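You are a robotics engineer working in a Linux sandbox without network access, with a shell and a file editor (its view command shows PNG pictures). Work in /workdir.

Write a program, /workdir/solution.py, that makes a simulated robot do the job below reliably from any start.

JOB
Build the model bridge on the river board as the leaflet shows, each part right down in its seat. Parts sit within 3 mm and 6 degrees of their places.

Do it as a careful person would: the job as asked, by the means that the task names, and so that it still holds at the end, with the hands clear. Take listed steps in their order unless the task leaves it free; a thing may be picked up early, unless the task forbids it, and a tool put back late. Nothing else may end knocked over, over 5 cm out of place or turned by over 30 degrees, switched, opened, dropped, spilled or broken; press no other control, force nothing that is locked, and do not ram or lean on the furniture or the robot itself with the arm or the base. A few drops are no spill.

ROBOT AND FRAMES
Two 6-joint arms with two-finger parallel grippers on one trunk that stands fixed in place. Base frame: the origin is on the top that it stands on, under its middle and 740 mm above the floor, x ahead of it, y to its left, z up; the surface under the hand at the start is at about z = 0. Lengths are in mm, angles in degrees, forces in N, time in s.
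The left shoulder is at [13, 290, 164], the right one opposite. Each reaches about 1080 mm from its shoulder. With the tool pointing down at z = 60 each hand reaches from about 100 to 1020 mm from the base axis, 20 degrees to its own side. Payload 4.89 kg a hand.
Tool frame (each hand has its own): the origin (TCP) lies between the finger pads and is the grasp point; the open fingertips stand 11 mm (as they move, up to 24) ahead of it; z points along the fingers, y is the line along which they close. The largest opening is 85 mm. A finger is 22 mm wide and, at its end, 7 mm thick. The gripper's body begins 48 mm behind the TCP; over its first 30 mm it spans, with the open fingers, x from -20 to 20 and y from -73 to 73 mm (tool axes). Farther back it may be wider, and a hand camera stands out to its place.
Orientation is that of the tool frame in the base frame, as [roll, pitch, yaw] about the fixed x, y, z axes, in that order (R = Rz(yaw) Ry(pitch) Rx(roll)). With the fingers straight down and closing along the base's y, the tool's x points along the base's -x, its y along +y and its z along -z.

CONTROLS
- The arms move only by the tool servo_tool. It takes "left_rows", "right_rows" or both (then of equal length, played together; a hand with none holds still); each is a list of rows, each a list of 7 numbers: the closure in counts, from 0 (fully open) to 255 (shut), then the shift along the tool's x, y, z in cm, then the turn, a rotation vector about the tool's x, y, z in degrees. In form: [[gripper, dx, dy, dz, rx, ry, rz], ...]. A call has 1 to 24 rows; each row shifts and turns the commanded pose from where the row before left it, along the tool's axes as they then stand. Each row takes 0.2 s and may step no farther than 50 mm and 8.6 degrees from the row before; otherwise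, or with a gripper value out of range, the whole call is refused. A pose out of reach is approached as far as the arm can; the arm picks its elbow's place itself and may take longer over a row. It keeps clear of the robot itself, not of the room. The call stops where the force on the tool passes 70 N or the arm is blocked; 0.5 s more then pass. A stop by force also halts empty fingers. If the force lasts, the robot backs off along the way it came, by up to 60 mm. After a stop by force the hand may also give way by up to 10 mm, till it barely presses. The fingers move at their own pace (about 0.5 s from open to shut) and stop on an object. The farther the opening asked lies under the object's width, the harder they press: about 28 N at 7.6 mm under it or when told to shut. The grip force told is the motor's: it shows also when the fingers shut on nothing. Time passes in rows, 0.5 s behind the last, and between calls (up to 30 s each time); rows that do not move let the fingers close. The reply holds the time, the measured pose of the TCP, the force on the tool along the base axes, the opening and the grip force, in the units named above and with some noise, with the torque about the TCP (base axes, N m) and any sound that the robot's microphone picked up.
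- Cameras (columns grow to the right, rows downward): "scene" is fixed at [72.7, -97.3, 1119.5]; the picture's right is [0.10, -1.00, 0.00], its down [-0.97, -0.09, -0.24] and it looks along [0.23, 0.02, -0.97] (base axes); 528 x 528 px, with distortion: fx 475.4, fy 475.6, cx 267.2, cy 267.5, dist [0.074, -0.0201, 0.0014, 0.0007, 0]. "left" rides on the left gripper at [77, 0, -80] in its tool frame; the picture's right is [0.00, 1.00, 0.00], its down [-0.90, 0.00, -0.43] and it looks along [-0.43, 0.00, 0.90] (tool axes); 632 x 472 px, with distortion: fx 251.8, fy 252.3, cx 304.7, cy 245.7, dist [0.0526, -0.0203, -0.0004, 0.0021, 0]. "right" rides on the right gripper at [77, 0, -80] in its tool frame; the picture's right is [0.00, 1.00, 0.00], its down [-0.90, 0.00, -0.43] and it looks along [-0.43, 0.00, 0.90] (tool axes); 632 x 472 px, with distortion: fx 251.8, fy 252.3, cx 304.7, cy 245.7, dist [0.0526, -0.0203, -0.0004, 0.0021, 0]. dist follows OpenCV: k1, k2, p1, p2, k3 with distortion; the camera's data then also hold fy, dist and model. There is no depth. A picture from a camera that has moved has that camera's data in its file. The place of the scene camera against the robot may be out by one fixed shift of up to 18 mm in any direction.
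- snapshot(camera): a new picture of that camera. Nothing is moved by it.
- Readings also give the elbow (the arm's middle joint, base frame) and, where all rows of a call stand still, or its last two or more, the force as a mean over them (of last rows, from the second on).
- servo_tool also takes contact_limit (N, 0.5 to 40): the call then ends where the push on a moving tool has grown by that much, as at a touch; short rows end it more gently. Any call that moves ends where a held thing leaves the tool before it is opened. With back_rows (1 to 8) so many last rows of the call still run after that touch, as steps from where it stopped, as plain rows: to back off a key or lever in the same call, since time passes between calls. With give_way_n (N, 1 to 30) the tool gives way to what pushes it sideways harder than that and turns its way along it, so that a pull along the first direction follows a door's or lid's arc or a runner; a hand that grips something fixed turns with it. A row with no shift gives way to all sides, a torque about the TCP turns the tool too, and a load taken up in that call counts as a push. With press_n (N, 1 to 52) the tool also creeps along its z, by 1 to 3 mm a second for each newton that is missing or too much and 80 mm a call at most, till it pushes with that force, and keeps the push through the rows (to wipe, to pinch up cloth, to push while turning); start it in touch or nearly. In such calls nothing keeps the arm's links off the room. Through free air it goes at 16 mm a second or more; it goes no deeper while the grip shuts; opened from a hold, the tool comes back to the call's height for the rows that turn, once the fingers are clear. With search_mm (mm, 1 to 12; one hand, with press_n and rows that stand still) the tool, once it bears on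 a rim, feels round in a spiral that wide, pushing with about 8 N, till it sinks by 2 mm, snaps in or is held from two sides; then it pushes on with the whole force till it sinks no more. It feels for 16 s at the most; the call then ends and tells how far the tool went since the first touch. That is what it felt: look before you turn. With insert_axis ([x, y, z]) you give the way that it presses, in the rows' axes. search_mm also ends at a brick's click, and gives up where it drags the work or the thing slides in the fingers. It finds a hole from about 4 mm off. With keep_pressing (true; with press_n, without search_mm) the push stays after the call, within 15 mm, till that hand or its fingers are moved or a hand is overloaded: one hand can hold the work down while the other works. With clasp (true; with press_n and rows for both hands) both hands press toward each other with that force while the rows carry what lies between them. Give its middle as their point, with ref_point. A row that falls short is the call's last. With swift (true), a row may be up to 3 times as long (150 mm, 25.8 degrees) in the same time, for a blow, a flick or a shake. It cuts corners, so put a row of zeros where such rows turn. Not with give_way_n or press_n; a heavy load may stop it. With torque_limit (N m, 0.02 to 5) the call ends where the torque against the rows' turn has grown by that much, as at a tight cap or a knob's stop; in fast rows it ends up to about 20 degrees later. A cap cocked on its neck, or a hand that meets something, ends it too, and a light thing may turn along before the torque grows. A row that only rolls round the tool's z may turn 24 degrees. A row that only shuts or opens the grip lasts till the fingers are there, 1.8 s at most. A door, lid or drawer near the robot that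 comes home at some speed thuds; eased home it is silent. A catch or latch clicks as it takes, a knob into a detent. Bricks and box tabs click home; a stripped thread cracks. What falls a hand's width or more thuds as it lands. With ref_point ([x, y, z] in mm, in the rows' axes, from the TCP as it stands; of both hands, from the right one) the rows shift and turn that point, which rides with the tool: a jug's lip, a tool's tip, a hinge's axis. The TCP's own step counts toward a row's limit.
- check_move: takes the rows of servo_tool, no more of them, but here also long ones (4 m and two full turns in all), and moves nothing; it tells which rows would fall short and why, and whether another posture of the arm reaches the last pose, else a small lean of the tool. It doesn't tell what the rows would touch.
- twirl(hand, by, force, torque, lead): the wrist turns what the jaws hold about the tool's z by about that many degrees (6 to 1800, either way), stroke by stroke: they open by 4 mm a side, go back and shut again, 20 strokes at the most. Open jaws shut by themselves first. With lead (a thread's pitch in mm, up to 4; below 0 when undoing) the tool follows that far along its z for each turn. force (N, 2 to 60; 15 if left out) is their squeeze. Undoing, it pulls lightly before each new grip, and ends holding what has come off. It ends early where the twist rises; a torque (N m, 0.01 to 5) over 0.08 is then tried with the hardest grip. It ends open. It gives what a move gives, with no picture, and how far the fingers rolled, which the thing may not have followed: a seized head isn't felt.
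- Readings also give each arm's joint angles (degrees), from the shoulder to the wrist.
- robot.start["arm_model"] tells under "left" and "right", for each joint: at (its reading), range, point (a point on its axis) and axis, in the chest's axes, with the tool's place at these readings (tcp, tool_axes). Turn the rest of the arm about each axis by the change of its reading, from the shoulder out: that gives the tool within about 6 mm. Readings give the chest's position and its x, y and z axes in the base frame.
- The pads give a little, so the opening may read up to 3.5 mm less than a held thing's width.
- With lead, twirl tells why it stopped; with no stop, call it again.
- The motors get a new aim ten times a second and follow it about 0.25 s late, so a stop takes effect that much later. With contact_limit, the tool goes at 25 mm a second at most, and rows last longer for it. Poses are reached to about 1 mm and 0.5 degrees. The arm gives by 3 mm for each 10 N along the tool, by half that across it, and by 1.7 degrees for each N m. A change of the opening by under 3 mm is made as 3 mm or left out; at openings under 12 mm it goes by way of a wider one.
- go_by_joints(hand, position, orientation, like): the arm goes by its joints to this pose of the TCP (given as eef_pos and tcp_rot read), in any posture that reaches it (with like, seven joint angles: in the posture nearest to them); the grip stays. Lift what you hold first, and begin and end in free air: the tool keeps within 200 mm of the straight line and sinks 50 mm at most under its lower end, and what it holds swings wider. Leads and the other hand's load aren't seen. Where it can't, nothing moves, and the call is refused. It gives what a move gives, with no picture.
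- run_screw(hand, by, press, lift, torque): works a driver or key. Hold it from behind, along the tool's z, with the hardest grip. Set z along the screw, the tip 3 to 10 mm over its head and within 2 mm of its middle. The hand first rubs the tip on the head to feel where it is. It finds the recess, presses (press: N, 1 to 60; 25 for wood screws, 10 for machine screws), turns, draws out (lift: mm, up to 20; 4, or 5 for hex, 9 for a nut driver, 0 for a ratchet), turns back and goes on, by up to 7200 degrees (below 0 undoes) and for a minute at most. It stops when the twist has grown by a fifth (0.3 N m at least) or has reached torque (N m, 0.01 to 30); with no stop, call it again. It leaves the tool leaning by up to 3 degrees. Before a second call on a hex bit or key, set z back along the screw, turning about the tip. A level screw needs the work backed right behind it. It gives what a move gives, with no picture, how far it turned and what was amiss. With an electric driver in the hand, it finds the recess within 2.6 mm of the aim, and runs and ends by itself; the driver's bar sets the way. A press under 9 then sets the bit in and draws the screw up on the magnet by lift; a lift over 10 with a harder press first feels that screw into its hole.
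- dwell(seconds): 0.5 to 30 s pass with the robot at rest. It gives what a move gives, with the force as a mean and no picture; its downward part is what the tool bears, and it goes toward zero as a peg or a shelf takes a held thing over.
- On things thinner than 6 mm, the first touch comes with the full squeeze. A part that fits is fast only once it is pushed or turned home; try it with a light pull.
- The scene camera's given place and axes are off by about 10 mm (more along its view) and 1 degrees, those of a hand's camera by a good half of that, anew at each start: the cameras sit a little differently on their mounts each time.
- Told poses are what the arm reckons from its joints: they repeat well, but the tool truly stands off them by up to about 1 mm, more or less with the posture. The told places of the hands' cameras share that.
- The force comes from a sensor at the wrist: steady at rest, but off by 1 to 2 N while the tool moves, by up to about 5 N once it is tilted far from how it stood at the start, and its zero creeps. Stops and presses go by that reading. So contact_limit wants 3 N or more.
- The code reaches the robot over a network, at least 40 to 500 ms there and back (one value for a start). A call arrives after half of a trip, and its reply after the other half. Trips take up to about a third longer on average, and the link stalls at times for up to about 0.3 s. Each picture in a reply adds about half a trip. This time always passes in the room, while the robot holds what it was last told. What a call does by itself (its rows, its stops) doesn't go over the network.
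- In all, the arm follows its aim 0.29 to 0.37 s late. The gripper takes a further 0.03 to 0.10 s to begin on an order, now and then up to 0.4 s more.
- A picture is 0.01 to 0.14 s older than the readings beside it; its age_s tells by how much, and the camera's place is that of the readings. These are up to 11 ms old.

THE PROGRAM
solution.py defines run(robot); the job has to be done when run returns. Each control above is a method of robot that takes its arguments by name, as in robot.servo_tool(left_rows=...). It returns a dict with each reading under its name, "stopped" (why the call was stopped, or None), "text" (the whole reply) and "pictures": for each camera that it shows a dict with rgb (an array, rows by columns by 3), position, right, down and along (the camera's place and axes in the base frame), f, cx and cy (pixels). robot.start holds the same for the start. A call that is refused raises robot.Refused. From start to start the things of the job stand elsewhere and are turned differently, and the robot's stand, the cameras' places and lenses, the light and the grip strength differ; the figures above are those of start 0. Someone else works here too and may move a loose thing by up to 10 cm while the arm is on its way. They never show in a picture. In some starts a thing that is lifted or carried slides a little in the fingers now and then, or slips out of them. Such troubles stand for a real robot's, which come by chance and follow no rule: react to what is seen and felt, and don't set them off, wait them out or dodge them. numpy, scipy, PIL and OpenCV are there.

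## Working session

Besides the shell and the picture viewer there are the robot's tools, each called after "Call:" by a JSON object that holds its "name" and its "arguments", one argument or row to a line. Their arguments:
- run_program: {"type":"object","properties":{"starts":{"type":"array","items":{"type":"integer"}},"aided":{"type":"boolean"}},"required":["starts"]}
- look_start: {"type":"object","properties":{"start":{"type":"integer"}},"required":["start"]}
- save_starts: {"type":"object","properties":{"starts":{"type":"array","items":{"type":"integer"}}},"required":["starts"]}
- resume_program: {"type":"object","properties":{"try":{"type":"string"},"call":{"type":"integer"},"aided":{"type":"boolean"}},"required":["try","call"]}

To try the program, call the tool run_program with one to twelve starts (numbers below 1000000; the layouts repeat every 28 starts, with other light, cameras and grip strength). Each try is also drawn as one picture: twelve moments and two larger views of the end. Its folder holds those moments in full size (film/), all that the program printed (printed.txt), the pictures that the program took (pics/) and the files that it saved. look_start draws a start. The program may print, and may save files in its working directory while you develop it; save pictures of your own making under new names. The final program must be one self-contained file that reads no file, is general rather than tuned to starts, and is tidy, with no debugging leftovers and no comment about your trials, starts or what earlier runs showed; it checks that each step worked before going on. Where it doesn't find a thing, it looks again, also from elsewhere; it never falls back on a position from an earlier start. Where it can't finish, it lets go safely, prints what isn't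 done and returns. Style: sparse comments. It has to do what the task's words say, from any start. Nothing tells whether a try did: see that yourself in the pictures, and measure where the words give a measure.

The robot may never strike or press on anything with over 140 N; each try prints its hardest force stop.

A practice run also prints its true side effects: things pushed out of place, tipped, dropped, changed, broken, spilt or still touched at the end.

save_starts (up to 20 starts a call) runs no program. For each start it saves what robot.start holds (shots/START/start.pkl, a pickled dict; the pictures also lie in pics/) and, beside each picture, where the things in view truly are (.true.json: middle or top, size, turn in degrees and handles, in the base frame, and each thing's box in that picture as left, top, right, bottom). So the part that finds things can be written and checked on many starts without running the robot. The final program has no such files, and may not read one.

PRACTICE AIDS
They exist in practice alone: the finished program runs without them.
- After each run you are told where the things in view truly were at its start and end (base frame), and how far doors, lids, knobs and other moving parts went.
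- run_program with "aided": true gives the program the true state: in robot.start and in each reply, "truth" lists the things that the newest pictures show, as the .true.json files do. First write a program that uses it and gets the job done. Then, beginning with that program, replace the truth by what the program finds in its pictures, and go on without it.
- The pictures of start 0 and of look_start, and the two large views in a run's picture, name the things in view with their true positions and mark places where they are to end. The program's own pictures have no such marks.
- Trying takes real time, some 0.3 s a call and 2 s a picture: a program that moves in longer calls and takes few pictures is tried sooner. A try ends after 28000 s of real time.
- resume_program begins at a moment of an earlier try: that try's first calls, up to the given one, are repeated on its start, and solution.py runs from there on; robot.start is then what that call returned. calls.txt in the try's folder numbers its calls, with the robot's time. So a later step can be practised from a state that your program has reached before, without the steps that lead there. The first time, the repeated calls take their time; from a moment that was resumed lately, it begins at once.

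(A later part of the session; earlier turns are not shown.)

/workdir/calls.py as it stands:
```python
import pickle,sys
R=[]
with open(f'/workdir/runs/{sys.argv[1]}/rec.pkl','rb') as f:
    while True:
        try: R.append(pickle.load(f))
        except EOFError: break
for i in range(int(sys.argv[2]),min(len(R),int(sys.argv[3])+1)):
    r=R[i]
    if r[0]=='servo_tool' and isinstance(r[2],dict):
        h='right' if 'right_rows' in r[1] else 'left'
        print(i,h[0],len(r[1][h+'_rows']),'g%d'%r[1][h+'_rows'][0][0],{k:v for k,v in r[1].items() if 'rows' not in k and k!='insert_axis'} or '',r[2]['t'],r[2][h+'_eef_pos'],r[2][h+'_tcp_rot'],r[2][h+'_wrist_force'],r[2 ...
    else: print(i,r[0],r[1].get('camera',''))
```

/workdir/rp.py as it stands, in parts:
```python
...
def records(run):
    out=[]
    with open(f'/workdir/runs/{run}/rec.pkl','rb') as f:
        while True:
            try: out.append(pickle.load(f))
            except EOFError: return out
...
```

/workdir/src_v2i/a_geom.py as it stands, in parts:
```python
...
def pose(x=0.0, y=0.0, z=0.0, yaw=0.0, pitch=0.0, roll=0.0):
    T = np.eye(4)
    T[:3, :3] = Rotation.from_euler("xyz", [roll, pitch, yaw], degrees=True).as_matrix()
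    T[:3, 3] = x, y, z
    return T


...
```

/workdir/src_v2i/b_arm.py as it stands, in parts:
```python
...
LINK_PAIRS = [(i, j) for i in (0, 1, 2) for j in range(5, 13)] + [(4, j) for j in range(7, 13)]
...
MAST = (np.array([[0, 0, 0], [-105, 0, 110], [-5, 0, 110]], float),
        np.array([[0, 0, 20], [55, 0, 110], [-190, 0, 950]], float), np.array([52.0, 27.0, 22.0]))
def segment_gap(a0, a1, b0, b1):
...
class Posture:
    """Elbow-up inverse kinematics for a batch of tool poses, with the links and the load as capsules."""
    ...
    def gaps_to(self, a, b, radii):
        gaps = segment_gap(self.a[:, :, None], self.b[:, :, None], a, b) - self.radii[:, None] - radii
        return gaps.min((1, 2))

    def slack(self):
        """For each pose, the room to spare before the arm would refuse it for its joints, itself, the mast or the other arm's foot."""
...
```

```bash
cd /workdir && export OMP_NUM_THREADS=1 OPENBLAS_NUM_THREADS=1 && cat > t_r.py <<'E'
exec(open('/workdir/rp.py').read())
R=records('042_start123')
for i in (251,253,254,255,256):
    print(i,R[i][2]['text'][:900]); print()
    r=R[i][2]
    T=pose(*r['right_eef_pos'],*r['right_tcp_rot'][::-1])
    p=Posture('right',T); print('slack',p.slack(),p.pan,p.lift,p.bend,p.roll)
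    ii,jj=np.array([pair for pair in LINK_PAIRS if pair[1] < len(p.radii)]).T
    own = segment_gap(p.a[:, ii], p.b[:, ii], p.a[:, jj], p.b[:, jj]) - p.radii[ii] - p.radii[jj]
    k=np.argsort(own[0])[:4]; print([(ii[q],jj[q],round(own[0,q],1)) for q in k], p.gaps_to(*MAST))
E
python t_r.py; cat src/f_grips.py
```

```text
251 t: 406.3
left_eef_pos: [113.3, 125.1, 500.7]
left_tcp_rot: [-179.8, 0.2, 100.2]
left_wrist_force: [0.0, -0.3, -0.6]
left_mean force: [0.0, -0.44, -0.82]
left_moment: [0.05, 0.01, 0.0]
left_finger_gap: 32.0
left_grip_force: 0.1
left_joint angles: [53.0, -24.3, 0.0, 85.1, 60.9, 89.8, -26.7]
left_elbow: [-50.9, 555.0, 550.9]
right_eef_pos: [202.7, -166.3, 68.4]
right_tcp_rot: [179.8, 8.7, -89.4]
right_wrist_force: [-0.6, 0.2, -1.0]
right_mean force: [-0.48, -0.03, -0.81]
right_moment: [-0.02, -0.1, -0.01]
right_finger_gap: 44.0
right_grip_force: 32.2
right_joint angles: [25.5, -25.2, 0.0, 154.2, 132.5, 82.0, -64.8]
right_elbow: [-106.0, -491.0, 548.9]
right joints allow a turn about the tool's z of: [240.0, -110.0]
chest position: [0.1, -0.1, 164.0]
chest axes: [[1.0, 0.0, 0.0], [0.0, 1.0, 0.0], [0.0, 0.0, 1.0]]

slack [28.51] [25.5] [-25.16] [154.25] [64.87]
[(np.int64(0), np.int64(5), np.float64(66.5)), (np.int64(2), np.int64(6), np.float64(71.1)), (np.int64(1), np.int64(6), np.float64(77.9)), (np.int64(2), np.int64(5), np.float64(80.7))] [148.12]
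253 t: 407.6
left_eef_pos: [113.3, 125.1, 500.7]
left_tcp_rot: [-179.8, 0.2, 100.2]
left_wrist_force: [-0.1, -0.3, -1.2]
left_moment: [0.05, 0.0, 0.0]
left_finger_gap: 32.0
left_grip_force: 0.1
left_joint angles: [53.0, -24.3, 0.0, 85.1, 60.9, 89.8, -26.8]
left_elbow: [-50.9, 555.0, 550.9]
right_eef_pos: [201.0, -166.4, 72.9]
right_tcp_rot: [-174.5, 12.7, -88.8]
right_wrist_force: [-0.4, -0.1, -1.2]
right_moment: [0.03, -0.1, 0.0]
right_finger_gap: 44.0
right_grip_force: 32.8
right_joint angles: [24.2, -31.2, 0.0, 158.4, 137.4, 80.5, -65.6]
right_elbow: [-144.0, -504.1, 528.1]
right joints allow a turn about the tool's z of: [240.0, -110.0]
chest position: [0.1, -0.1, 164.0]
chest axes: [[1.0, 0.0, 0.0], [0.0, 1.0, 0.0], [0.0, 0.0, 1.0]]

slack [-1.44] [24.15] [-31.18] [158.44] [65.6]
[(np.int64(0), np.int64(5), np.float64(36.6)), (np.int64(2), np.int64(6), np.float64(44.8)), (np.int64(1), np.int64(6), np.float64(49.2)), (np.int64(2), np.int64(5), np.float64(54.5))] [147.5]
254 t: 409.6
left_eef_pos: [113.3, 125.1, 500.7]
left_tcp_rot: [-179.8, 0.2, 100.2]
left_wrist_force: [-0.1, -0.2, -0.8]
left_moment: [0.04, 0.0, 0.0]
left_finger_gap: 32.0
left_grip_force: 0.1
left_joint angles: [53.0, -24.3, 0.0, 85.1, 60.9, 89.8, -26.7]
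left_elbow: [-50.9, 555.0, 550.9]
right_eef_pos: [200.6, -166.4, 69.8]
right_tcp_rot: [-174.5, 12.7, -88.7]
right_wrist_force: [-0.6, -0.7, -1.2]
right_moment: [0.1, -0.11, 0.02]
right_finger_gap: 44.0
right_grip_force: 32.7
right_joint angles: [24.2, -30.5, 0.0, 158.8, 138.4, 80.6, -65.6]
right_elbow: [-139.8, -502.1, 530.0]
right joints allow a turn about the tool's z of: [0.0, -110.0]
chest position: [0.1, -0.1, 164.0]
chest axes: [[1.0, 0.0, 0.0], [0.0, 1.0, 0.0], [0.0, 0.0, 1.0]]

slack [-3.92] [24.18] [-30.55] [158.82] [65.67]
[(np.int64(0), np.int64(5), np.float64(34.1)), (np.int64(2), np.int64(6), np.float64(42.3)), (np.int64(1), np.int64(6), np.float64(46.5)), (np.int64(2), np.int64(5), np.float64(52.1))] [147.54]
255 t: 410.6
left_eef_pos: [113.3, 125.1, 500.7]
left_tcp_rot: [-179.8, 0.2, 100.2]
left_wrist_force: [0.1, -0.6, -1.0]
left_moment: [0.09, 0.02, 0.0]
left_finger_gap: 32.0
left_grip_force: 0.1
left_joint angles: [53.0, -24.3, 0.0, 85.1, 60.9, 89.8, -26.7]
left_elbow: [-50.9, 555.0, 550.9]
right_eef_pos: [200.7, -166.4, 69.8]
right_tcp_rot: [-174.5, 12.7, -88.7]
right_wrist_force: [-0.4, -0.4, -1.3]
right_moment: [0.07, -0.08, 0.02]
right_finger_gap: 44.0
right_grip_force: 32.1
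right_joint angles: [24.2, -30.5, 0.0, 158.8, 138.4, 80.6, -65.6]
right_elbow: [-139.8, -502.1, 530.0]
right hand out of reach, approached as far as the arm can: row 1 (row 1: the arm would meet the robot's body; short by 0.0 mm and 0.0 degrees)
right joints allow a turn about the tool's z of: [0.0, -110.0]
chest position: [0.1, -0.1, 164.0]
chest axes: [[1.0, 0.0, 0.0], [0.0, 1.0, 0.0], [0.0, 0.0, 1.0]]

slack [-3.87] [24.16] [-30.54] [158.81] [65.68]
[(np.int64(0), np.int64(5), np.float64(34.1)), (np.int64(2), np.int64(6), np.float64(42.4)), (np.int64(1), np.int64(6), np.float64(46.5)), (np.int64(2), np.int64(5), np.float64(52.1))] [147.59]
256 t: 412.8
left_eef_pos: [113.3, 125.1, 500.7]
left_tcp_rot: [-179.8, 0.2, 100.2]
left_wrist_force: [-0.1, -0.4, -0.9]
left_mean force: [-0.09, -0.47, -0.86]
left_moment: [0.06, -0.01, 0.0]
left_finger_gap: 32.0
left_grip_force: 0.0
left_joint angles: [53.0, -24.3, 0.0, 85.1, 60.9, 89.8, -26.7]
left_elbow: [-50.9, 555.0, 550.9]
right_eef_pos: [206.6, -161.7, 62.6]
right_tcp_rot: [179.5, 8.7, -89.6]
right_wrist_force: [-1.5, -4.1, 4.6]
right_mean force: [-2.89, -5.04, 7.95]
right_moment: [0.1, -0.08, 0.05]
right_finger_gap: 44.0
right_grip_force: 33.0
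right_joint angles: [26.0, -22.2, 0.0, 154.1, 135.2, 82.0, -64.1]
right_elbow: [-87.9, -484.0, 557.0]
right joints allow a turn about the tool's z of: [240.0, -110.0]
chest position: [0.1, -0.1, 164.0]
chest axes: [[1.0, 0.0, 0.0], [0.0, 1.0, 0.0], [0.0, 0.0, 1.0]]

slack [30.53] [25.99] [-22.25] [154.06] [64.21]
[(np.int64(0), np.int64(5), np.float64(68.5)), (np.int64(2), np.int64(6), np.float64(72.0)), (np.int64(1), np.int64(6), np.float64(78.8)), (np.int64(2), np.int64(5), np.float64(81.8))] [146.43]
# ---------------------------------------------------------------- grips

# Holds for seating a part: heading of the hand, width, height of the fingertips, places along the pads, cost.
HOLDS = {PIER: [(90, 24, 12, (0,), 0), (0, 56, 12, (0,), 2)],
         DECK: [(0, 58, 2.5, (0, 20, -20, 40, -40), 0)],
         TRUSS: [(0, 6, 44, (0, 21, -21, 40, -40), 0)],
         BEAM: [(90, 10, 4, (0,), 0)],
         RAMP: [(0, 44, 11.5, (14, 26, 38), 0)]}
# Holds from any side: a turn that takes y to the closing line, the width, and points midway between the pads.
ANY_HOLDS = {PIER: [(pose(yaw=90), 24, [(0, y, 17) for y in (0, 14, -14)]), (pose(), 56, [(0, 0, 17)])],
             DECK: [(pose(), 58, [(x, 0, 7) for x in (0, 40, -40, 75, -75)])],
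             TRUSS: [(pose(roll=90), 72, [(x, 0, 36) for x in (21, -21, 45, -45)]),
                     (pose(), 6, [(0, 0, 54), (40, 0, 54), (-40, 0, 54), (0, 0, 14), (55, 0, 14), (-55, 0, 14)])],
             BEAM: [(pose(yaw=90), 10, [(0, y, 11) for y in (0, 16, -16)]), (pose(), 62, [(0, 0, 10)]), (pose(roll=90), 20, [(0, 0, 10)])],
             RAMP: [(pose(), 44, [(14, 0, 16), (36, 0, 22), (-14, 0, 11), (-40, 0, 7)]), (pose(roll=90, pitch=-10), 39, [(20, 0, 17.6)])]}
# How a part can be laid on the table, upright first and then by how far it is from that.
LIES = {PIER: [pose(), pose(pitch=90), pose(pitch=-90), pose(roll=90), pose(roll=-90)],
        DECK: [pose(), pose(pitch=90), pose(pitch=-90), pose(roll=180)],
        TRUSS: [pose(), pose(roll=90), pose(roll=-90)],
        BEAM: [pose(), pose(pitch=90), pose(pitch=-90)],
        RAMP: [pose(), pose(pitch=90), pose(roll=90), pose(roll=-90)]}


class Grip:
    """A way to hold a shape: the tool's pose in the shape's frame, and the width between the pads."""

    def __init__(self, T, width, cost):
        self.T, self.width, self.cost = T, width, cost
        self.tips = apply(T, box_points((-11, 11), (-width / 2 - 7, width / 2 + 7), (fingertip(width),)))


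@functools.cache
def grips(shape):
    found = []
    for yaw, width, low, places, cost in HOLDS[shape]:
        for place, flip, tilt in itertools.product(places, (0, 180), (0, 10, -10, 20, -20, 30, -30, 40, -40)):
            z = low + 10 * np.cos(np.radians(tilt)) + 11 * abs(np.sin(np.radians(tilt)))
            T = pose(yaw=yaw) @ tool(place, 0, z, flip, tilt) @ pose(z=10 - fingertip(width))
            if clearance(T, hand_cloud(width + 6), shape.bodies) > 2:
                found.append(Grip(T, width, cost + (abs(place - places[0]) / 18) ** 1.5))
    return found


@functools.cache
def any_grips(shape):
    """Grips from all round, the cheaper the more of the pads bears on the part."""
    found = []
    for turn, width, points in ANY_HOLDS[shape]:
        pads = box_points((width / 2 - 1.5, 1.5 - width / 2), np.arange(-10, 11, 2), fingertip(width) - np.arange(0.75, 30, 1.5))[:, [1, 0, 2]]
        linkage = hand_cloud(width)[hand_cloud(width)[:, 2] < fingertip(width) - 40]
        offsets = [twist((aside, 0, depth - fingertip(width), 0, 0, 0)) for aside in (0, 4, -4, 8, -8) for depth in (9, 5, 2.2, 0, -2, -4.5)]
        for point, angle in itertools.product(points, range(0, 360, 15)):
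            side = pose(*point) @ turn @ pose(pitch=angle)
            for T in side @ np.array(offsets):
                area = 3 * (shape.hull.distance(apply(T, pads)) < 0).reshape(2, -1).sum(1).min()
                if area > 45 and shape.hull.distance(apply(T, linkage)).min() > 1:
                    cost = 200 / area + np.linalg.norm(point - shape.middle) / 60
                    found += [Grip(T, width, cost), Grip(T @ np.diag([-1, -1, 1, 1]), width, cost)]
    return found


def tightness(room, ample):
    return np.where(room > 1.5, 4 * np.maximum(1 - room / ample, 0) ** 2, np.inf)


def stance_costs(hand, tools, solids):
    """For each pose of the tool, how awkward it is for the arm to come down to it."""
    tilt, span = np.degrees(np.arccos(np.clip(-tools[:, 2, 2], -1, 1))), np.linalg.norm((tools[:, :3, 3] - SHOULDER[hand])[:, :2], axis=1)
    slack = np.min([Posture(hand, backed(tools, distance)).slack() for distance in (-2, 30, 60, 110)], 0)
    costs = tightness(slack, 20) + (tilt / 20) ** 2 + span / 700
    able = costs < np.inf
    costs[able] += tightness(link_clearance(Posture(hand, tools[able]), solids) - 14, 16)
    return costs


def usable(shape, T, holds):
    """The grips that come from above, more or less, and stay off what the shape rests on."""
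    floor = shape.lowest(T) + 0.6 - T[2, 3]
    return [g for g in holds if T[2, :3] @ g.T[:3, 2] < -0.56 and (g.tips @ T[2, :3]).min() > floor]


def can_lay(shape, lie, grip):
    return bool(usable(shape, lie, [grip])) and apply(lie @ grip.T, hand_cloud(grip.width))[:, 2].min() > 0.5


def righting_grips(shape, lie):
    """For each direction of the hand, the best grip by which a part that lies so can be laid down a better way."""
    better = [shape.laid(T, 0.0) for T in itertools.takewhile(lambda T: T[2, :3] @ lie[2, :3] < 0.9, LIES[shape])]
    holds = [grip for grip in usable(shape, lie, any_grips(shape)) if any(can_lay(shape, T, grip) for T in better)]
    return {tuple(grip.T[:3, :3].round(2).ravel()): grip for grip in sorted(holds, key=lambda grip: -grip.cost)}.values()


def descent_room(T, gap, solids):
    return clearance([backed(T, distance) for distance in (3, 12, 25, 45, 70)], hand_cloud(gap), solids)
```

```bash
cd /workdir && grep -n SETBACK runs/042_start113/trace.txt runs/042_start122/trace.txt runs/041_start101/trace.txt | cut -c1-220; cat runs/042_start113/printed.txt | head -20
```

```text
runs/042_start113/trace.txt:169:#233 SETBACK the ramp slipped out of the right hand 441.20 [242.5 -71.1 78.7]
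runs/042_start113/trace.txt:214:#314 SETBACK the ramp slipped out of the right hand 598.70 [239.5 -201.4 49.0]
runs/042_start113/trace.txt:217:#317 SETBACK the right hand was stopped: stopped in row 1 (right hand): the held thing left the tool; the commanded pose is now the measured one 601.10 None
runs/042_start122/trace.txt:74:#110 SETBACK unseated deck
runs/041_start101/trace.txt:157:#207 SETBACK the beam slipped out of the right hand 367.20 [391.0 -135.8 139.3]
runs/041_start101/trace.txt:243:#344 SETBACK the ramp has slid too far up between the pads 601.50 None
the ramp slipped out of the right hand
the ramp slipped out of the right hand
the right hand was stopped: stopped in row 1 (right hand): the held thing left the tool; the commanded pose is now the measured one
The bridge is built.
```

```bash
cd /workdir && cat src/g_room.py
```

```text
# ---------------------------------------------------------------- knowing the room

CELLS = box_points(np.arange(-160, 681, 40), np.arange(-960, 961, 40), (0,))
SIGHT = 520.0


class Thing:
    """What stands and moves as one: a loose part, the holder with its trusses, the board with what is built.

    level: the height that it lies square on; with None it is propped up, and views are those that showed how."""

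    def __init__(self, shape, T, level=0.0, views=()):
        self.shape, self.T, self.level, self.views = shape, T, level, list(views)

    def resting(self):
        return self.shape.laid(self.T, self.level)


class Part:
    """One member of a thing."""

    def __init__(self, thing, index=0):
        self.thing, self.index, self.shape = thing, index, thing.shape.members[index][0]

    @property
    def T(self):
        return self.thing.T @ self.thing.shape.members[self.index][1]

    @property
    def middle(self):
        return apply(self.T, self.shape.middle)


class Clutter:
    """Coloured things that are no part of the kit, carved out of space by the views in which bare table shows."""
    STEP = np.array([12.0, 12.0, 24.0])
    points = np.array([[0.0, -960.0, 4.0], [696.0, 960.0, 148.0]])

    def __init__(self):
        self.voxels = np.stack(np.meshgrid(*map(np.arange, self.points[0], self.points[1] + 1, self.STEP), indexing="ij"), -1)
        self.suspect, self.empty = np.zeros((2, *self.voxels.shape[:3]), bool)
        self.empty[..., -2:] = True
        self.tinted = np.zeros(self.voxels.shape[:2], bool)
        self.gaps = np.full(self.empty.shape, 99.0)

    def carve(self, view, unexplained, screened, parts):
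        """Colour next to a part may be just its glow on the table, so clutter needs a footing farther off."""
        for body in parts:
            self.tinted |= body.distance(self.voxels[:, :, 0]) < 30
        foreign = ((np.linalg.norm(view.chroma, axis=2) > 0.17) & (view.light > -1.2) & unexplained).astype(np.uint8)
        foreign = cv2.dilate(cv2.morphologyEx(foreign, cv2.MORPH_OPEN, np.ones((5, 5))), np.ones((9, 9)))
        uv, depth = view.project(self.voxels)
        seen = (depth > 50) & (depth < 600) & (sample(view.free * ~screened, uv) > 0.99)
        hit = sample(foreign, uv) > 0
        self.suspect |= seen & hit
        self.empty |= seen & ~hit
        filled = self.suspect & ~self.empty
        filled &= ndimage.binary_dilation(ndimage.binary_opening(filled[..., 0] & ~self.tinted, np.ones((2, 2))), iterations=5)[..., None]
        self.gaps = ndimage.distance_transform_edt(~filled, self.STEP) - 8 if filled.any() else self.gaps * 0 + 99

    def distance(self, points):
        inside = np.clip(points, *self.points)
        gaps = ndimage.map_coordinates(self.gaps, np.moveaxis((inside - self.points[0]) / self.STEP, -1, 0), order=1, mode="nearest")
        return gaps + np.linalg.norm(points - inside, axis=-1)


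def bodies(things):
    return [body for thing in things for body in moved(thing.shape.bodies, thing.T)]


def solids(things):
    return [solid for thing in things for solid in moved(thing.shape.solids, thing.T)]


def outline(view, pieces):
    mask = np.zeros(view.free.shape, np.uint8)
    for piece in pieces:
        view.cover(mask, piece.points, 1)
    return cv2.dilate(mask, np.ones((7, 7))) > 0


def convincing(fit, support=0.46):
    """Edges and colours have to agree; glare may wash the colours out, and then the edges must be the clearer."""
    return (fit is not None and fit.seen > 0.6 and fit.colour > 0.1 and fit.support > support
            and fit.support + 0.5 * min(fit.colour, 0.65) > 0.68)


def rough_board_fit(view, guess, least):
    """The board's pose as a camera sees it that may sit well off its told place."""
    fit = Fit([view], BOARD, guess, (10, 10, 10, 1, 1, 3), search=(12, 12, 0, 0, 0, 2))
    fit = Fit([view], BOARD, fit.T, (10, 10, 10, 1, 1, 3), search=(4, 4, 14, 0, 0, 0))
    fit = Fit([view], BOARD, fit.T, (20, 20, 20, 3, 3, 3), search=(4, 4, 4, 0, 0, 0))
    return fit if fit.support > 0.6 and fit.count > least else None


def leaflet_fit(views, T):
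    """A leaflet's pose: the white along its foot tells how far aside it stands, its edges tell the rest."""
    offsets = np.arange(-380, 381, 4)
    strip = np.array([[(0.58 * z - 96, y, z) for z in range(4, 40, 6)] for y in offsets])
    for _ in range(2):
        paper, seen = 0.1, 0.25
        for view in views:
            uv, depth = view.project(apply(T, strip))
            free = sample(view.free, uv) * (depth > 50)
            paper, seen = paper + free * sample(view.likeness[COLOURS.index("paper")], uv) / 250, seen + free
        white = (paper / seen).max(1)
        aside = offsets[np.convolve(white, np.ones(105), "same").argmax()]
        fit = Fit(views, LEAFLET, T @ pose(y=aside), (10, 4, 1, 0.3, 0.3, 5), search=(16, 6, 0, 0, 0, 4))
        T, inside = fit.T, np.abs(offsets - aside) < 210
    fit.colour = white[inside].mean() - white[~inside].mean()
    return fit


def lookouts(hand, camera):
    """High poses of a hand that don't swing the shoulder out ahead, and which cells of the table each of them shows."""
    poses = np.array([tool(x, -SIDE[hand] * y, 325, yaw, tilt) for x, y, yaw, tilt in itertools.product(
        (0, 130, 260, 390), range(0, 781, 130), range(-120, 181, 60), (0, 20))])
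    posture = Posture(hand, poses)
    good, shown = (posture.slack() > 10) & (-SIDE[hand] * posture.pan < 70), []
    for T, a, b in zip(poses[good] @ camera, posture.a[good], posture.b[good]):
        x, y, z = apply(inv(T), CELLS).T
        seen = (np.abs(x) < 1.05 * z) & (y > -0.85 * z) & (y < np.maximum(0.15 * z, np.abs(x) - 0.3 * z))
        seen &= np.sqrt(x * x + y * y + z * z) < SIGHT
        gaps = segment_gap(T[:3, 3], CELLS[seen, None], np.r_[a[:5], MAST[0]], np.r_[b[:5], MAST[1]])
        seen[seen] = (gaps > np.r_[LINK_RADII[:5], MAST[2]] + 20).all(1)
        shown.append(seen)
    return poses[good], np.array(shown, np.float32)


class Room:
    """What is known to stand where."""

    def __init__(self):
        self.site, self.built, self.things, self.rack = None, [], [], RACK
        self.clutter, self.ground = Clutter(), []

    def everything(self):
        return self.things + [self.site] * (self.site is not None)

    def others(self, thing):
        return [t for t in self.everything() if t is not thing]

    def leaflets(self):
        return [t for t in self.things if t.shape is LEAFLET]

    def parts(self, *shapes):
        return [Part(t, i) for t in self.things for i, (member, _) in enumerate(t.shape.members) if member in shapes]

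    def open_seats(self, shape):
        return [seat for seat in SEATS[shape] if not any(seat is T for _, T in self.built)]

    def step(self):
        """The shape of the leaflet's first step that is not done yet."""
        return next((shape for shape in SEATS if self.open_seats(shape)), None)

    def missing(self, *shapes):
        return any(len(self.parts(shape)) < len(self.open_seats(shape)) for shape in shapes)

    def back(self):
        """Where the wall behind the leaflet begins, if that has been found."""
        return min((t.T[0, 3] + 115 for t in self.leaflets() if abs(t.T[1, 3] - self.site.T[1, 3]) < 350), default=None)

    def obstacles(self, but=None):
        """Solids to keep clear of, but for one part; until the leaflet is found, all the space where it might stand."""
        x, back = self.site.T[0, 3] if self.site else 0.0, self.back()
        walls = [(back, 2000)] if back else [(max(570, x + 330), 2000), (max(350, x + 130), 270)]
        found = [TABLE] + [block((near, 2000), (-2000, 2000), (0, height), "any") for near, height in walls]
        for thing in self.everything():
            for i, (member, T) in enumerate(thing.shape.members):
                if not but or (thing, i) != (but.thing, but.index):
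                    found += moved(member.bodies, thing.T @ T)
        return found

    def add(self, thing):
        self.things.append(thing)
        self.ground += list(apply(thing.T, thing.shape.hull.points))

    def remove(self, part):
        self.things.remove(part.thing)
        rest = [member for i, member in enumerate(part.thing.shape.members) if i != part.index]
        if rest:
            self.rack = joined("rack", rest)
            self.add(Thing(self.rack, part.thing.T))

    def set_built(self, built):
        self.built, self.site.shape = built, joined("bridge", [(BOARD, pose())] + built, 360)


class Scout:
    """Looks round with the hand cameras and keeps the knowledge of the room up to date."""

    def __init__(self, robot, room, arms):
        self.robot, self.room, self.arms = robot, room, arms
        self.told = {h: inv(arms.measured(h)) @ told_place(robot.start["pictures"][h]) for h in HANDS}
        self.mounts, self.tints = {h: np.eye(4) for h in HANDS}, {h: [] for h in HANDS}
        self.lookouts = {h: lookouts(h, self.told[h]) for h in HANDS}
        self.looks, self.sightings, self.recent = np.zeros(len(CELLS)), [], collections.deque(maxlen=14)

    def hands(self):
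        """The hands of which it is known how their cameras sit."""
        return [h for h in HANDS if sum(sighting[0] == h for sighting in self.sightings) >= 3]

    def look(self, hand):
        picture = self.robot.snapshot(camera=hand)["pictures"][hand]
        T, links = self.arms.measured(hand), list(zip(*MAST))
        for h in HANDS:
            posture = Posture(h, self.arms.measured(h))
            links += list(zip(posture.a[0], posture.b[0], LINK_RADII))[:5 if h == hand else None]
        gripper = [Solid(apply(T, piece)) for piece in gripper_pieces(self.arms.gap(hand))]
        view = View(picture, T @ self.told[hand], self.mounts[hand], self.tints[hand], gripper, links)
        view.hand, view.tool = hand, T
        REC.view(view)  # dev
        return view

    def survey_look(self, hand):
        view = self.look(hand)
        self.recent.append(view)
        uv, depth = view.project(CELLS)
        rays = CELLS - view.T[:3, 3]
        clear = cast(view.T[:3, 3], rays, bodies(t for t in self.room.everything() if t.shape.size[2] > 60))[0] > 0.97
        inside = sample(cv2.erode(view.free, np.ones((41, 41)), borderValue=0), uv) > 0.99
        self.looks += inside & clear & (depth > 0) & (np.linalg.norm(rays, axis=1) < SIGHT)
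        return view

    def look_further(self, focus, width):
        """Takes a picture from where most can be seen of what has been seen least."""
        want = np.exp(-(np.linalg.norm(CELLS[:, :2] - focus[:2], axis=1) / width) ** 2) * 0.3 ** self.looks
        want[CELLS[:, 0] > (self.room.back() or 570)] = 0
        options = []
        for hand in HANDS:
            poses, shown = self.lookouts[hand]
            way = np.linalg.norm(poses[:, :3] - self.arms.aim[hand][:3], axis=1) @ [100, 100, 0, 1]
            options += [(cells @ want / (1 + d / 1500), hand, T, cells) for d, T, cells in zip(way, poses, shown)]
        obstacles = self.room.obstacles()
        options = (o for o in sorted(options, key=lambda o: -o[0]) if descent_room(o[2], 85, obstacles) > 20)
        for _, hand, T, cells in itertools.islice(options, 12):
            self.looks += 0.5 * cells
            if self.arms.travel(hand, T):
                trace("lookout", hand, T[:3, 3], heading(T) + 180)  # dev
                return self.survey_look(hand)
        raise Setback("there is no way to a place to look from")

    def look_at(self, hand, places, z, yaw):
        """A picture of one of these places from about this height and heading, if the hand can get there."""
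        obstacles = self.room.obstacles()
        poses = (pose(*place[:2], z, yaw + turn) @ tool(77 - (z + 80) * np.tan(np.radians(10 + tilt)), 0, 0, 0, tilt)
                 for turn, place, tilt in itertools.product((0, 25, -25), places, (0, 15)))
        poses = (T for T in poses if Posture(hand, T).slack()[0] > 8 and descent_room(T, 85, obstacles) > 20)
        if any(self.arms.travel(hand, T) for T in itertools.islice(poses, 3)):
            return self.survey_look(hand)

    def looks_round(self, place, heights):
        """Pictures of a place from several sides, with the nearer hand first."""
        hands = sorted(self.hands(), key=lambda h: np.linalg.norm(place - SHOULDER[h]))
        for z, hand, turn in itertools.product(heights, hands, (0, 70, -70, 130, -130)):
            x, y, _ = place - SHOULDER[hand]
            view = self.look_at(hand, [place], z, np.degrees(np.arctan2(y, x)) + turn)
            if view:
                yield view

    def sight_board(self, view):
        """Adds a view of the bare board to those that tell how the cameras sit."""
        room = self.room
        fit = room.site and rough_board_fit(view, room.site.T, 130)
        if not fit:
            seeds = template(BOARD).seeds(view, view.free > 0)[:3]
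            fits = (rough_board_fit(view, T, 190) for seed in seeds for T in template(BOARD).guesses([view], seed))
            fit = next(filter(None, fits), None)
            if not fit:
                trace("no board")  # dev
                return False
            self.sightings, room.site = [], Thing(BOARD, fit.T)
        self.sightings.append((view.hand, view.told, inv(view.T) @ fit.T, fit.covariance))
        mounts, room.site.T = calibrate(self.sightings, room.site.resting())
        self.mounts.update(mounts)
        for v in self.recent:
            v.T = v.told @ self.mounts[v.hand]
        trace("board", view.hand, fit.count, fit.support, room.site.T[:2, 3], heading(room.site.T), untwist(mounts[view.hand]))  # dev
        return True

    def study_board(self, hand):
        """Looks at the board from several heights and sides."""
        good = 0
        for z, yaw in ((280, 0), (200, 90), (135, 0), (135, -60), (200, -90), (160, 45), (240, -45)):
            board = self.room.site.T
            places = apply(board, box_points((0, 70, -70, 140, -140), (0,), (0,)))
            view = good < 4 and self.look_at(hand, places, z, wrap(heading(board) + 90, 180) + SIDE[hand] * yaw)
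            good += bool(view and self.sight_board(view))

    def unexplained(self, view, colour=None):
        """The part of a view that shows no known thing, or none of this colour."""
        known = self.room.everything()
        pieces = [s for s in solids(known) if s.colour in (colour, "any")] + bodies(self.room.leaflets()) if colour else bodies(known)
        return ~outline(view, pieces) & (view.free > 0)

    def backdrop(self, thing=None):
        return solids(t for t in self.room.others(thing) if t.shape is not LEAFLET)

    def find_leaflets(self, view):
        for seed in template(LEAFLET).seeds(view, self.unexplained(view))[:3]:
            if not any(np.linalg.norm(seed[:2] - t.T[:2, 3]) < 230 for t in self.room.leaflets()):
                views = [v for v in self.recent if sample(v.free, v.project(seed[None])[0])[0] > 0.5][-5:] or [view]
                guesses = template(LEAFLET).guesses(views, seed, np.arange(-15, 16, 5.0))
                fit = strongest(leaflet_fit(self.recent, T) for T in guesses) if guesses else None
                if fit: trace("leaflet", fit.T[:2, 3], fit.support, fit.colour, 0.0)  # dev
                if fit and fit.support > 0.45 and fit.colour > 0.35 and fit.T[0, 3] < 720:
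                    self.room.things.append(Thing(LEAFLET, fit.T))

    def in_plain_sight(self, view, thing):
        points = apply(thing.T, (thing.shape.hull.points + thing.shape.middle) / 2)
        uv, depth = view.project(points)
        rays = points - view.T[:3, 3]
        hidden = cast(view.T[:3, 3], rays, bodies(self.room.others(thing)))[0] < 1
        return ((sample(view.free, uv) > 0.5) & (depth > 30) & ~hidden).mean() > 0.7 and np.linalg.norm(rays[0]) < SIGHT

    def confirm(self, view, thing):
        """Measures a thing's place anew; tells whether it is still about there."""
        shape = thing.shape
        fit = template(shape).refit(thing.views + [view], thing.T, self.backdrop(thing), thing.level)
        there = convincing(template(shape).judged([view], fit), 0.35)
        if not there and thing.level == 0 and lean(thing.T) < 10:
            trace("doubt", shape.name, fit.support, fit.colour, fit.seen, fit.count)  # dev
            fit = template(shape).find([view], thing.T[:3, 3])
            there = convincing(fit)
        if there:
            trace("confirm", shape.name, fit.support, fit.colour, fit.seen, fit.count, untwist(inv(thing.T) @ fit.T))  # dev
            thing.T = fit.T
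        return there

    def locate(self, view, part):
        """Measures a part's place anew, or drops it if it is gone; a truss may have been pushed along its slot."""
        room, thing, members = self.room, part.thing, list(part.thing.shape.members)
        if not self.confirm(view, thing):
            room.things.remove(thing)
        elif len(members) > 1:
            around = self.backdrop(thing) + moved(joined("rest", members[:part.index] + members[part.index + 1:]).solids, thing.T)
            fit = strongest(Fit([view], TRUSS, T, (6, 0.7, 0.5, 0.7, 0.3, 0.4), around, (6, 0, 0, 0, 0, 0)) for T in TRUSS.slides(part.T, 0.36))
            trace(" slot", fit.support, fit.count, untwist(inv(part.T) @ fit.T))  # dev
            if fit.support < 0.5:
                room.remove(part)
            elif TRUSS.apart(fit.T, part.T) > 3:
                members[part.index] = TRUSS, inv(thing.T) @ fit.T
                thing.shape = room.rack = joined("rack", members)

    def digest(self, view, but=None):
        """Drops the things that a view shows to be gone, and adds the upright ones that are new in it, but for one shape."""
        room = self.room
        for thing in list(room.things):
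            if thing.shape is not LEAFLET and self.in_plain_sight(view, thing):
                colour = template(thing.shape).agreement([view], thing.T)[0]
                if colour < 0.3 and not self.confirm(view, thing) and colour < 0.15:
                    trace("gone", thing.shape.name, thing.T[:2, 3], colour)  # dev
                    room.things.remove(thing)
        racks = [room.rack] * (room.missing(TRUSS) and all(t.shape is not room.rack for t in room.things))
        for shape in racks + [shape for shape in (DECK, RAMP, BEAM, PIER) if room.open_seats(shape) and shape is not but]:
            for seed in template(shape).seeds(view, self.unexplained(view)):
                fit = template(shape).find([view], seed)
                if convincing(fit) and clearance(fit.T, np.r_[shape.cloud, [shape.middle]], room.obstacles()) > -3:
                    trace("found", shape.name, fit.T[:2, 3], heading(fit.T), fit.support, fit.colour, fit.seen)  # dev
                    room.add(Thing(shape, fit.T))

    def carve(self, view):
        room = self.room
        room.clutter.carve(view, self.unexplained(view), outline(view, bodies(room.leaflets())), bodies(room.parts(*SEATS)))

    def take_in(self, view):
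        self.digest(view)
        self.carve(view)

    def explore(self):
        """Finds the board, learns from it how the cameras sit, and looks round for the parts."""
        room = self.room
        for hand in HANDS:
            self.arms.rise(hand, 325)
        if not any(self.sight_board(self.look_further(np.array([220.0, 0.0]), 500)) for _ in range(12)):
            raise Setback("the river board was not found")
        for _ in range(4):
            self.find_leaflets(self.recent[-1])
            if room.back():
                break
            self.look_further(room.site.T[:3, 3] + [280, 0, 0], 200)
        for hand in HANDS:
            self.study_board(hand)
        if not self.hands():
            raise Setback("the river board was not seen well enough")
        room.things = []
        for action, view in itertools.product((self.find_leaflets, self.digest, self.carve), self.recent):
            action(view)
        for _ in range(10):
            if room.missing(*SEATS):
                view = self.look_further(room.site.T[:3, 3], 450)
                self.find_leaflets(view)
                self.take_in(view)
        # Views are bulky, and later ones need not be kept.
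        self.recent = collections.deque(maxlen=0)

    def examine(self, shape, view, seed):
        """Looks closely at a patch of colour; if it is a part of this shape, whichever way up, that is added."""
        room, views = self.room, [view, *itertools.islice(self.looks_round(seed, (180, 250)), 3)]
        guesses = template(shape).tumbled_guesses(views, view.T[:3, 3], seed) + template(shape).guesses(views, seed)
        guesses += [T for T in room.site.T @ np.array(room.open_seats(shape)) if np.linalg.norm((T[:3, 3] - seed)[:2]) < 120]
        fit = template(shape).find_tumbled(views, guesses, self.backdrop())
        if fit: trace("examined", shape.name, seed, len(views), fit.support, fit.colour, fit.seen, untwist(fit.T))  # dev
        if convincing(fit) and all(np.linalg.norm(apply(fit.T, shape.middle) - part.middle) > 12 for part in room.parts(shape)):
            room.add(Thing(shape, fit.T, fit.level, views[1:] if fit.level is None else ()))

    def hunt(self, shape, place):
        """Looks for missing parts of a shape, first closely round a place and then ever more widely."""
        self.looks[:], tried = 0, []
        wider = (self.look_further(place, width) for width in (150, 200, 300, 300, 450, 450, 450, 600))
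        for view in itertools.chain(itertools.islice(self.looks_round(place, (260,)), 2), wider):
            self.digest(view, shape)
            colours = [COLOURS[template(shape).main]] + ["wood"] * (shape in (DECK, RAMP))
            seeds = [seed for colour in colours for seed in template(shape).seeds(view, self.unexplained(view, colour), colour)]
            seeds = (seed for seed in sorted(seeds, key=lambda seed: np.linalg.norm(seed - place))
                     if all(np.linalg.norm(seed - old) > 35 for old in tried))
            for seed in itertools.islice(seeds, 2):
                if self.room.missing(shape):
                    tried.append(seed)
                    self.examine(shape, view, seed)
            if not self.room.missing(shape):
                return

    def find_board_again(self, hand):
        """Looks from higher up for the board, which has been moved."""
        site, load = self.room.site, self.arms.load[hand]
        self.arms.rise(hand, 300)
        view = self.look(hand)
        if load:
            view.hide(moved(load.shape.solids, view.tool @ load.T))
        fit = template(site.shape).find([view], site.T[:3, 3], heading(site.T) + np.arange(-45, 46, 5.0))
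        if fit and fit.support > 0.5:
            site.T = fit.T
        return view
```

```bash
cd /workdir && sed -n 160,232p runs/042_start113/trace.txt | cut -c1-200; python calls.py 042_start113 305 319 | cut -c1-220; echo; sed -n 55,100p runs/042_start122/trace.txt | cut -c1-200
```

```text
#220   rise beam 0.24 -0.03
#220 SEATED beam 124 0.78 [-0.2 -0.5 -0.3 -0.4 -0.1 0.4] 0.77 [-0.2 -0.8 0.2 -0.6 -0.1 0.4] 415.90
#220   rise beam -0.03 -0.49
#220 CHECKPOINT
#220   chart ramp right 1.53 True True 39
#220 move ramp right 1.53 [340.9 -336.5 33.8] 147.22 0.46 64 to [188.8 -49.8 14.1] True
#225 confirm ramp 0.55 0.84 1.00 210 [-0.3 0.9 -0.6 -0.3 -0.6 -0.7]
#230 took False 44.10 [0.3 -0.1 0.1 -0.1 -0.0 -0.2] [-0.1 0.1 -0.0]
#233 STOP stopped in row 9 (right hand): the held thing left the tool; the commanded pose is now the measured one
#233 SETBACK the ramp slipped out of the right hand 441.20 [242.5 -71.1 78.7]
#233 CHECKPOINT
#236  site 841 0.72 [-0.2 0.3 0.1 0.0 -0.0 -0.0]
#236   still beam 145 0.90 [-0.2 0.1 -0.1 0.0 0.6 0.1] 0.90 [-0.6 -0.1 -0.8 -0.1 1.3 0.1] 446.10
#236   rise beam -0.04 -0.18
#236   still beam 133 0.80 [-0.2 0.3 -0.1 1.7 0.9 -0.3] 0.83 [-0.1 0.3 0.0 1.9 0.9 -0.2] 446.10
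#236   rise beam 0.90 -1.15
#236 SEATED beam 94 0.92 [-0.2 -0.3 -0.5 0.4 -0.0 0.6] 0.92 [-0.4 -0.1 -0.3 1.2 0.5 0.6] 446.10
#236   rise beam -0.25 -0.72
#239  site 1155 0.65 [0.0 -0.1 0.4 0.1 0.1 0.1]
#239   still beam 176 0.75 [-1.9 0.3 0.5 0.2 5.6 0.2] 0.83 [-3.1 -0.3 -1.4 -0.6 9.0 0.2] 450.70
#239   rise beam 1.14 -0.18
#239   still beam 178 0.86 [0.3 -0.2 -0.3 -0.2 -0.1 0.6] 0.86 [0.3 -0.4 -0.9 -0.6 -0.2 0.6] 450.70
#239   rise beam -0.16 -0.36
#239 SEATED beam 149 0.69 [0.1 -0.1 -0.3 0.2 -0.8 0.8] 0.69 [0.5 -0.4 -1.4 -0.1 -1.3 0.7] 450.70
#239   rise beam -0.15 -0.53
#253 examined ramp [286.6 -183.3 27.6] 4 0.63 0.75 4.00 [290.8 -182.0 0.8 -6.1 -7.0 91.1]
#253   chart ramp right 1.41 True True 39
#253 move ramp right 1.41 [285.6 -168.4 34.0] 91.36 8.36 64 to [188.7 -50.0 14.8] True
#257 confirm ramp 0.59 0.85 1.00 849 [0.5 0.1 -0.5 -0.3 -0.2 -0.1]
#262 took False 46.70 [-0.6 0.1 0.3 0.3 -0.2 0.2] [-1.0 -0.2 3.2]
#266  held 210 0.41 15.23 [-0.8 0.2 -0.4 0.0 0.0 -0.2] 0.60 42.94 [-0.4 0.4 -5.6 0.0 0.3 -0.2]
#266  site 113 0.77 [-0.7 -0.1 -0.3 -0.1 0.2 -0.0]
#270  felt [0.0 -0.7 -2.6 0.2 -0.0 0.0] [-0.2 -3.0 13.2]
#273  held 210 0.60 42.58 [-0.6 -0.1 -0.4 0.1 -0.0 -0.0] 0.60 42.44 [-0.6 -0.1 -0.4 0.1 -0.0 -0.0]
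#273  site 225 0.76 [-0.1 -0.1 -0.4 0.1 0.1 -0.0]
#275  down [1.9 -1.2 6.3 -6.0 -4.0 -0.1] [0.4 1.8 -0.3] True
#276  slide [-1.0 1.9 5.1 -6.3 -4.3 -0.1] [5.6 -3.1 2.3] False
#277  right [-0.8 1.5 -0.3 -0.4 -0.1 0.0] [-0.6 0.4 5.7] False
#278  press [-0.8 1.6 -0.3 -0.3 -0.1 0.0] [-1.3 0.6 7.2] False
#281  site 528 0.68 [-1.6 1.1 0.2 -0.1 -0.1 -0.3]
#281 SEATED ramp 192 0.66 [0.4 -0.1 -0.1 -0.5 -0.2 0.3] 0.65 [0.5 -0.4 -0.2 -1.1 -0.4 0.1] 528.90
#281   rise ramp 0.28 -0.42
#281 CHECKPOINT
#281   take ramp left 11.28 [-0.2 0.2 -1.0] [0.0 0.0 1.0]
#281   chart ramp left 15.05 True True 9
#281 move ramp left 15.05 [209.5 -373.2 47.2] 311.40 14.88 54 to [240.0 -200.0 0.0] False
#289 confirm ramp 0.71 0.88 1.00 192 [1.1 -0.6 -2.8 0.5 0.1 0.4]
#294 took False 44.10 [-0.2 0.3 -2.0 0.2 -0.0 -0.1] [-0.4 -0.1 1.1]
#300 laid ramp [240.3 -200.2 -0.4 -0.3 0.2 179.8] -0.62
#302 CHECKPOINT
#302   chart ramp right 2.14 True True 13
#302 move ramp right 2.14 [226.3 -200.1 33.4] 179.77 0.00 64 to [194.6 267.5 13.4] True
#308 confirm ramp 0.54 0.82 1.00 210 [0.5 1.6 -0.1 0.0 -0.3 -0.2]
#313 took False 44.10 [0.5 0.4 0.6 -0.3 0.1 0.2] [-0.8 0.7 0.2]
#314 SETBACK the ramp slipped out of the right hand 598.70 [239.5 -201.4 49.0]
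#314 CHECKPOINT
#316 STOP stopped in row 1 (right hand): the held thing left the tool; the commanded pose is now the measured one
#317 SETBACK the right hand was stopped: stopped in row 1 (right hand): the held thing left the tool; the commanded pose is now the measured one 601.10 None
#317 CHECKPOINT
#329 examined ramp [233.5 -149.2 27.6] 4 0.71 0.72 3.38 [235.8 -186.2 -0.9 0.1 -0.1 178.5]
#329   chart ramp left 3.03 True True 23
#329 move ramp left 3.03 [207.7 -185.5 34.1] 178.53 9.96 64 to [194.6 267.5 13.4] True
#335 confirm ramp 0.54 0.83 1.00 192 [-0.5 -1.4 -0.1 0.0 0.7 0.2]
#340 took False 44.10 [0.8 -0.0 -0.3 -0.2 -0.1 -0.2] [-0.2 0.9 1.4]
#344  held 192 0.48 24.33 [-1.0 -0.0 -0.3 0.0 -0.0 0.0] 0.56 33.80 [1.6 -0.0 -2.9 -0.1 -4.2 -0.1]
#344  site 71 0.82 [1.1 1.0 -0.3 -0.2 -0.5 -0.1]
#347  held 192 0.52 28.30 [0.1 0.0 -0.2 0.0 -0.0 0.0] 0.62 42.06 [1.7 0.1 -1.7 0.1 -2.7 -0.1]
#347  site 145 0.79 [0.1 -0.6 0.2 0.4 0.1 0.2]
#349  down [1.7 -1.3 10.1 -5.8 -3.9 -0.4] [0.4 -0.2 1.1] True
#350  slide [-1.6 0.7 9.5 -6.2 -4.1 0.2] [5.2 -3.7 2.1] False
#351  right [-0.9 0.7 3.0 -0.0 0.2 -0.0] [-0.1 0.7 1.2] False
#354  press [-0.7 0.7 -0.9 0.1 0.4 0.1] [0.1 -1.9 8.5] False
#357  site 420 0.70 [-0.1 -0.2 0.4 -0.1 0.0 -0.2]
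305 l 18 g87  581.1 [-89.9, 159.5, 381.4] [-179.7, -0.1, 60.0] [0.4, -0.2, 0.5] 56.0  
306 check_move 
307 r 23 g63  587.1 [225.3, -199.3, 93.6] [179.8, -0.1, -0.3] [-0.1, 0.0, -1.1] 64.4  
308 snapshot right
309 r 1 g63  589.0 [226.0, -201.2, 85.6] [-179.7, 0.4, -0.3] [-0.6, 0.3, -1.0] 64.4  
310 r 11 g63 {'contact_limit': 8} 592.5 [225.4, -201.2, 34.0] [-179.7, 0.4, -0.3] [-0.8, 0.3, 0.1] 64.4  
311 r 2 g111  594.1 [225.4, -201.2, 34.0] [-179.7, 0.4, -0.3] [-0.9, 0.4, 0.1] 48.1  
312 r 2 g132  595.5 [225.4, -201.2, 34.0] [-179.7, 0.4, -0.3] [-0.9, 0.7, 0.0] 44.1  
313 r 2 g255  597.1 [225.4, -201.2, 34.1] [-179.7, 0.4, -0.3] [-0.9, 0.8, 0.5] 44.1  
314 r 3 g255  598.7 [225.0, -201.4, 59.1] [-179.8, 0.4, -0.3] [-0.4, -1.1, 0.6] 34.5  
315 check_move 
316 r 23 g255  599.9 [224.5, -201.2, 59.3] [179.9, 0.5, -0.3] [0.1, -1.1, -0.5] 0.0 stopped in row 1 (ri 
317 r 1 g255  601.1 [225.7, -200.9, 58.8] [179.9, 0.6, -0.2] [-1.1, -1.0, 3.1] 0.0  
318 check_move 
319 l 10 g87  604.6 [197.4, 91.2, 259.7] [-179.8, -0.1, 112.7] [0.5, 0.5, 0.3] 56.0  

#75 move deck left 1.97 [332.9 344.2 21.5] 70.25 0.10 78 to [182.2 -11.0 48.2] True
#80 doubt deck 0.13 -0.31 1.00 330
#80 confirm deck 0.60 0.61 0.77 319 [-31.5 55.7 0.4 -0.1 0.2 2.7]
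#80 CHECKPOINT
#80   chart deck right 2.61 True True 16
#80 move deck right 2.61 [269.8 333.5 21.8] 72.97 0.10 78 to [182.2 -11.0 48.2] True
#87 confirm deck 0.52 0.36 1.00 330 [-0.0 -0.8 0.3 0.1 -0.2 -0.0]
#92 took False 58.00 [1.2 2.7 -0.7 -0.0 -0.3 -0.2] [0.0 0.1 0.4]
#96  held 323 0.57 56.50 [-0.1 0.2 0.0 -0.2 0.1 0.4] 0.57 56.16 [-0.1 0.2 0.0 -0.2 0.1 0.4]
#96  site 139 0.60 [-0.4 -0.5 0.6 -0.0 0.2 0.1]
#96  bearers 89 0.64 [-0.0 0.1 0.4 0.0 -0.0 0.1]
#99  held 325 0.56 53.38 [-0.0 0.0 -0.0 -0.0 -0.0 -0.0] 0.56 53.35 [0.0 0.0 -0.0 -0.0 -0.0 -0.0]
#99  site 199 0.68 [0.1 0.1 -0.2 0.0 -0.1 -0.0]
#99  bearers 90 0.62 [-0.0 0.1 0.4 -0.0 -0.0 0.1]
#101  down [0.6 -1.5 6.7 0.0 -0.1 0.1] [0.1 -0.3 -0.7] True
#105  press [0.9 -1.0 -10.9 0.1 -0.5 0.1] [-0.0 -0.4 3.0] False
#108  site 480 0.30 [0.9 -0.1 0.5 0.7 0.1 -0.1]
#110 SEATED deck 330 0.40 [0.3 0.2 -0.1 0.1 -1.9 -0.6] 0.64 [32.5 -0.2 -4.4 0.0 -13.9 -0.2] 168.30
#110   rise deck 3.40 -3.63
#110 SETBACK unseated deck
#110 CHECKPOINT
#122 examined deck [184.6 -19.7 14.0] 4 0.72 0.72 3.92 [184.1 17.3 45.4 11.3 11.3 -90.5]
#122   chart deck right 2.03 True True 38
#122 move deck right 2.03 [184.1 13.1 68.1] 89.00 4.37 78 to [183.6 -15.6 49.4] True
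#126 confirm deck 0.75 0.80 1.00 1380 [-0.1 0.0 0.0 0.2 -0.1 0.0]
#131 took False 58.00 [-0.0 0.4 -0.3 0.3 0.1 -0.2] [-0.0 -0.1 0.5]
#135  held 304 0.77 92.56 [0.1 -0.2 0.2 0.3 -0.3 0.1] 0.79 94.23 [0.0 -0.2 0.3 0.7 -0.1 0.1]
#135  site 171 0.64 [4.0 0.3 -0.6 -0.7 0.7 0.1]
#135  bearers 110 0.58 [-0.4 0.4 0.1 -0.2 0.1 -0.0]
#139  felt [-0.6 0.8 -2.1 -0.3 0.2 -0.0] [1.1 -1.6 12.8]
#142  held 299 0.77 89.34 [0.0 0.0 -0.7 -0.8 0.0 -0.1] 0.77 89.34 [0.0 0.0 -0.7 -0.8 0.0 -0.1]
#142  site 234 0.68 [-0.0 0.2 -0.5 -0.0 -0.1 -0.0]
#142  bearers 110 0.58 [-0.3 0.4 0.2 -0.2 0.0 0.0]
#144  down [-0.0 0.0 0.2 0.4 -0.1 -0.1] [-0.1 -0.2 1.0] True
#145  press [-0.1 -0.1 -0.0 0.7 -0.1 -0.2] [0.7 0.8 6.8] False
#148  site 480 0.83 [-0.4 0.2 -0.2 -0.4 -0.0 -0.1]
#148 SEATED deck 330 0.83 [0.0 0.2 0.0 0.3 0.1 -0.1] 0.84 [0.0 0.2 0.0 0.5 0.1 -0.1] 226.90
#148   rise deck 0.43 -0.36
#148 CHECKPOINT
#148   chart truss right 1.42 True True 38
#148 move truss right 1.42 [333.4 -61.4 81.0] 83.59 0.67 26 to [203.9 -11.8 53.3] True
#152 confirm rack 0.74 0.58 0.93 363 [0.4 -0.1 -0.5 0.1 0.6 -0.3]
#152  slot 0.79 139 [0.1 -0.1 -0.4 -0.1 -0.0 0.0]
#155 took False 5.90 [0.0 -0.5 -0.0 0.1 0.0 -0.1] [0.0 0.1 0.7]
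#159  held 106 0.77 47.08 [0.2 0.1 -0.0 -0.2 -0.1 0.1] 0.77 47.50 [0.3 0.1 0.4 -0.2 -0.4 0.1]
#159  site 534 0.69 [-0.4 -0.0 0.4 0.2 0.2 0.1]
```

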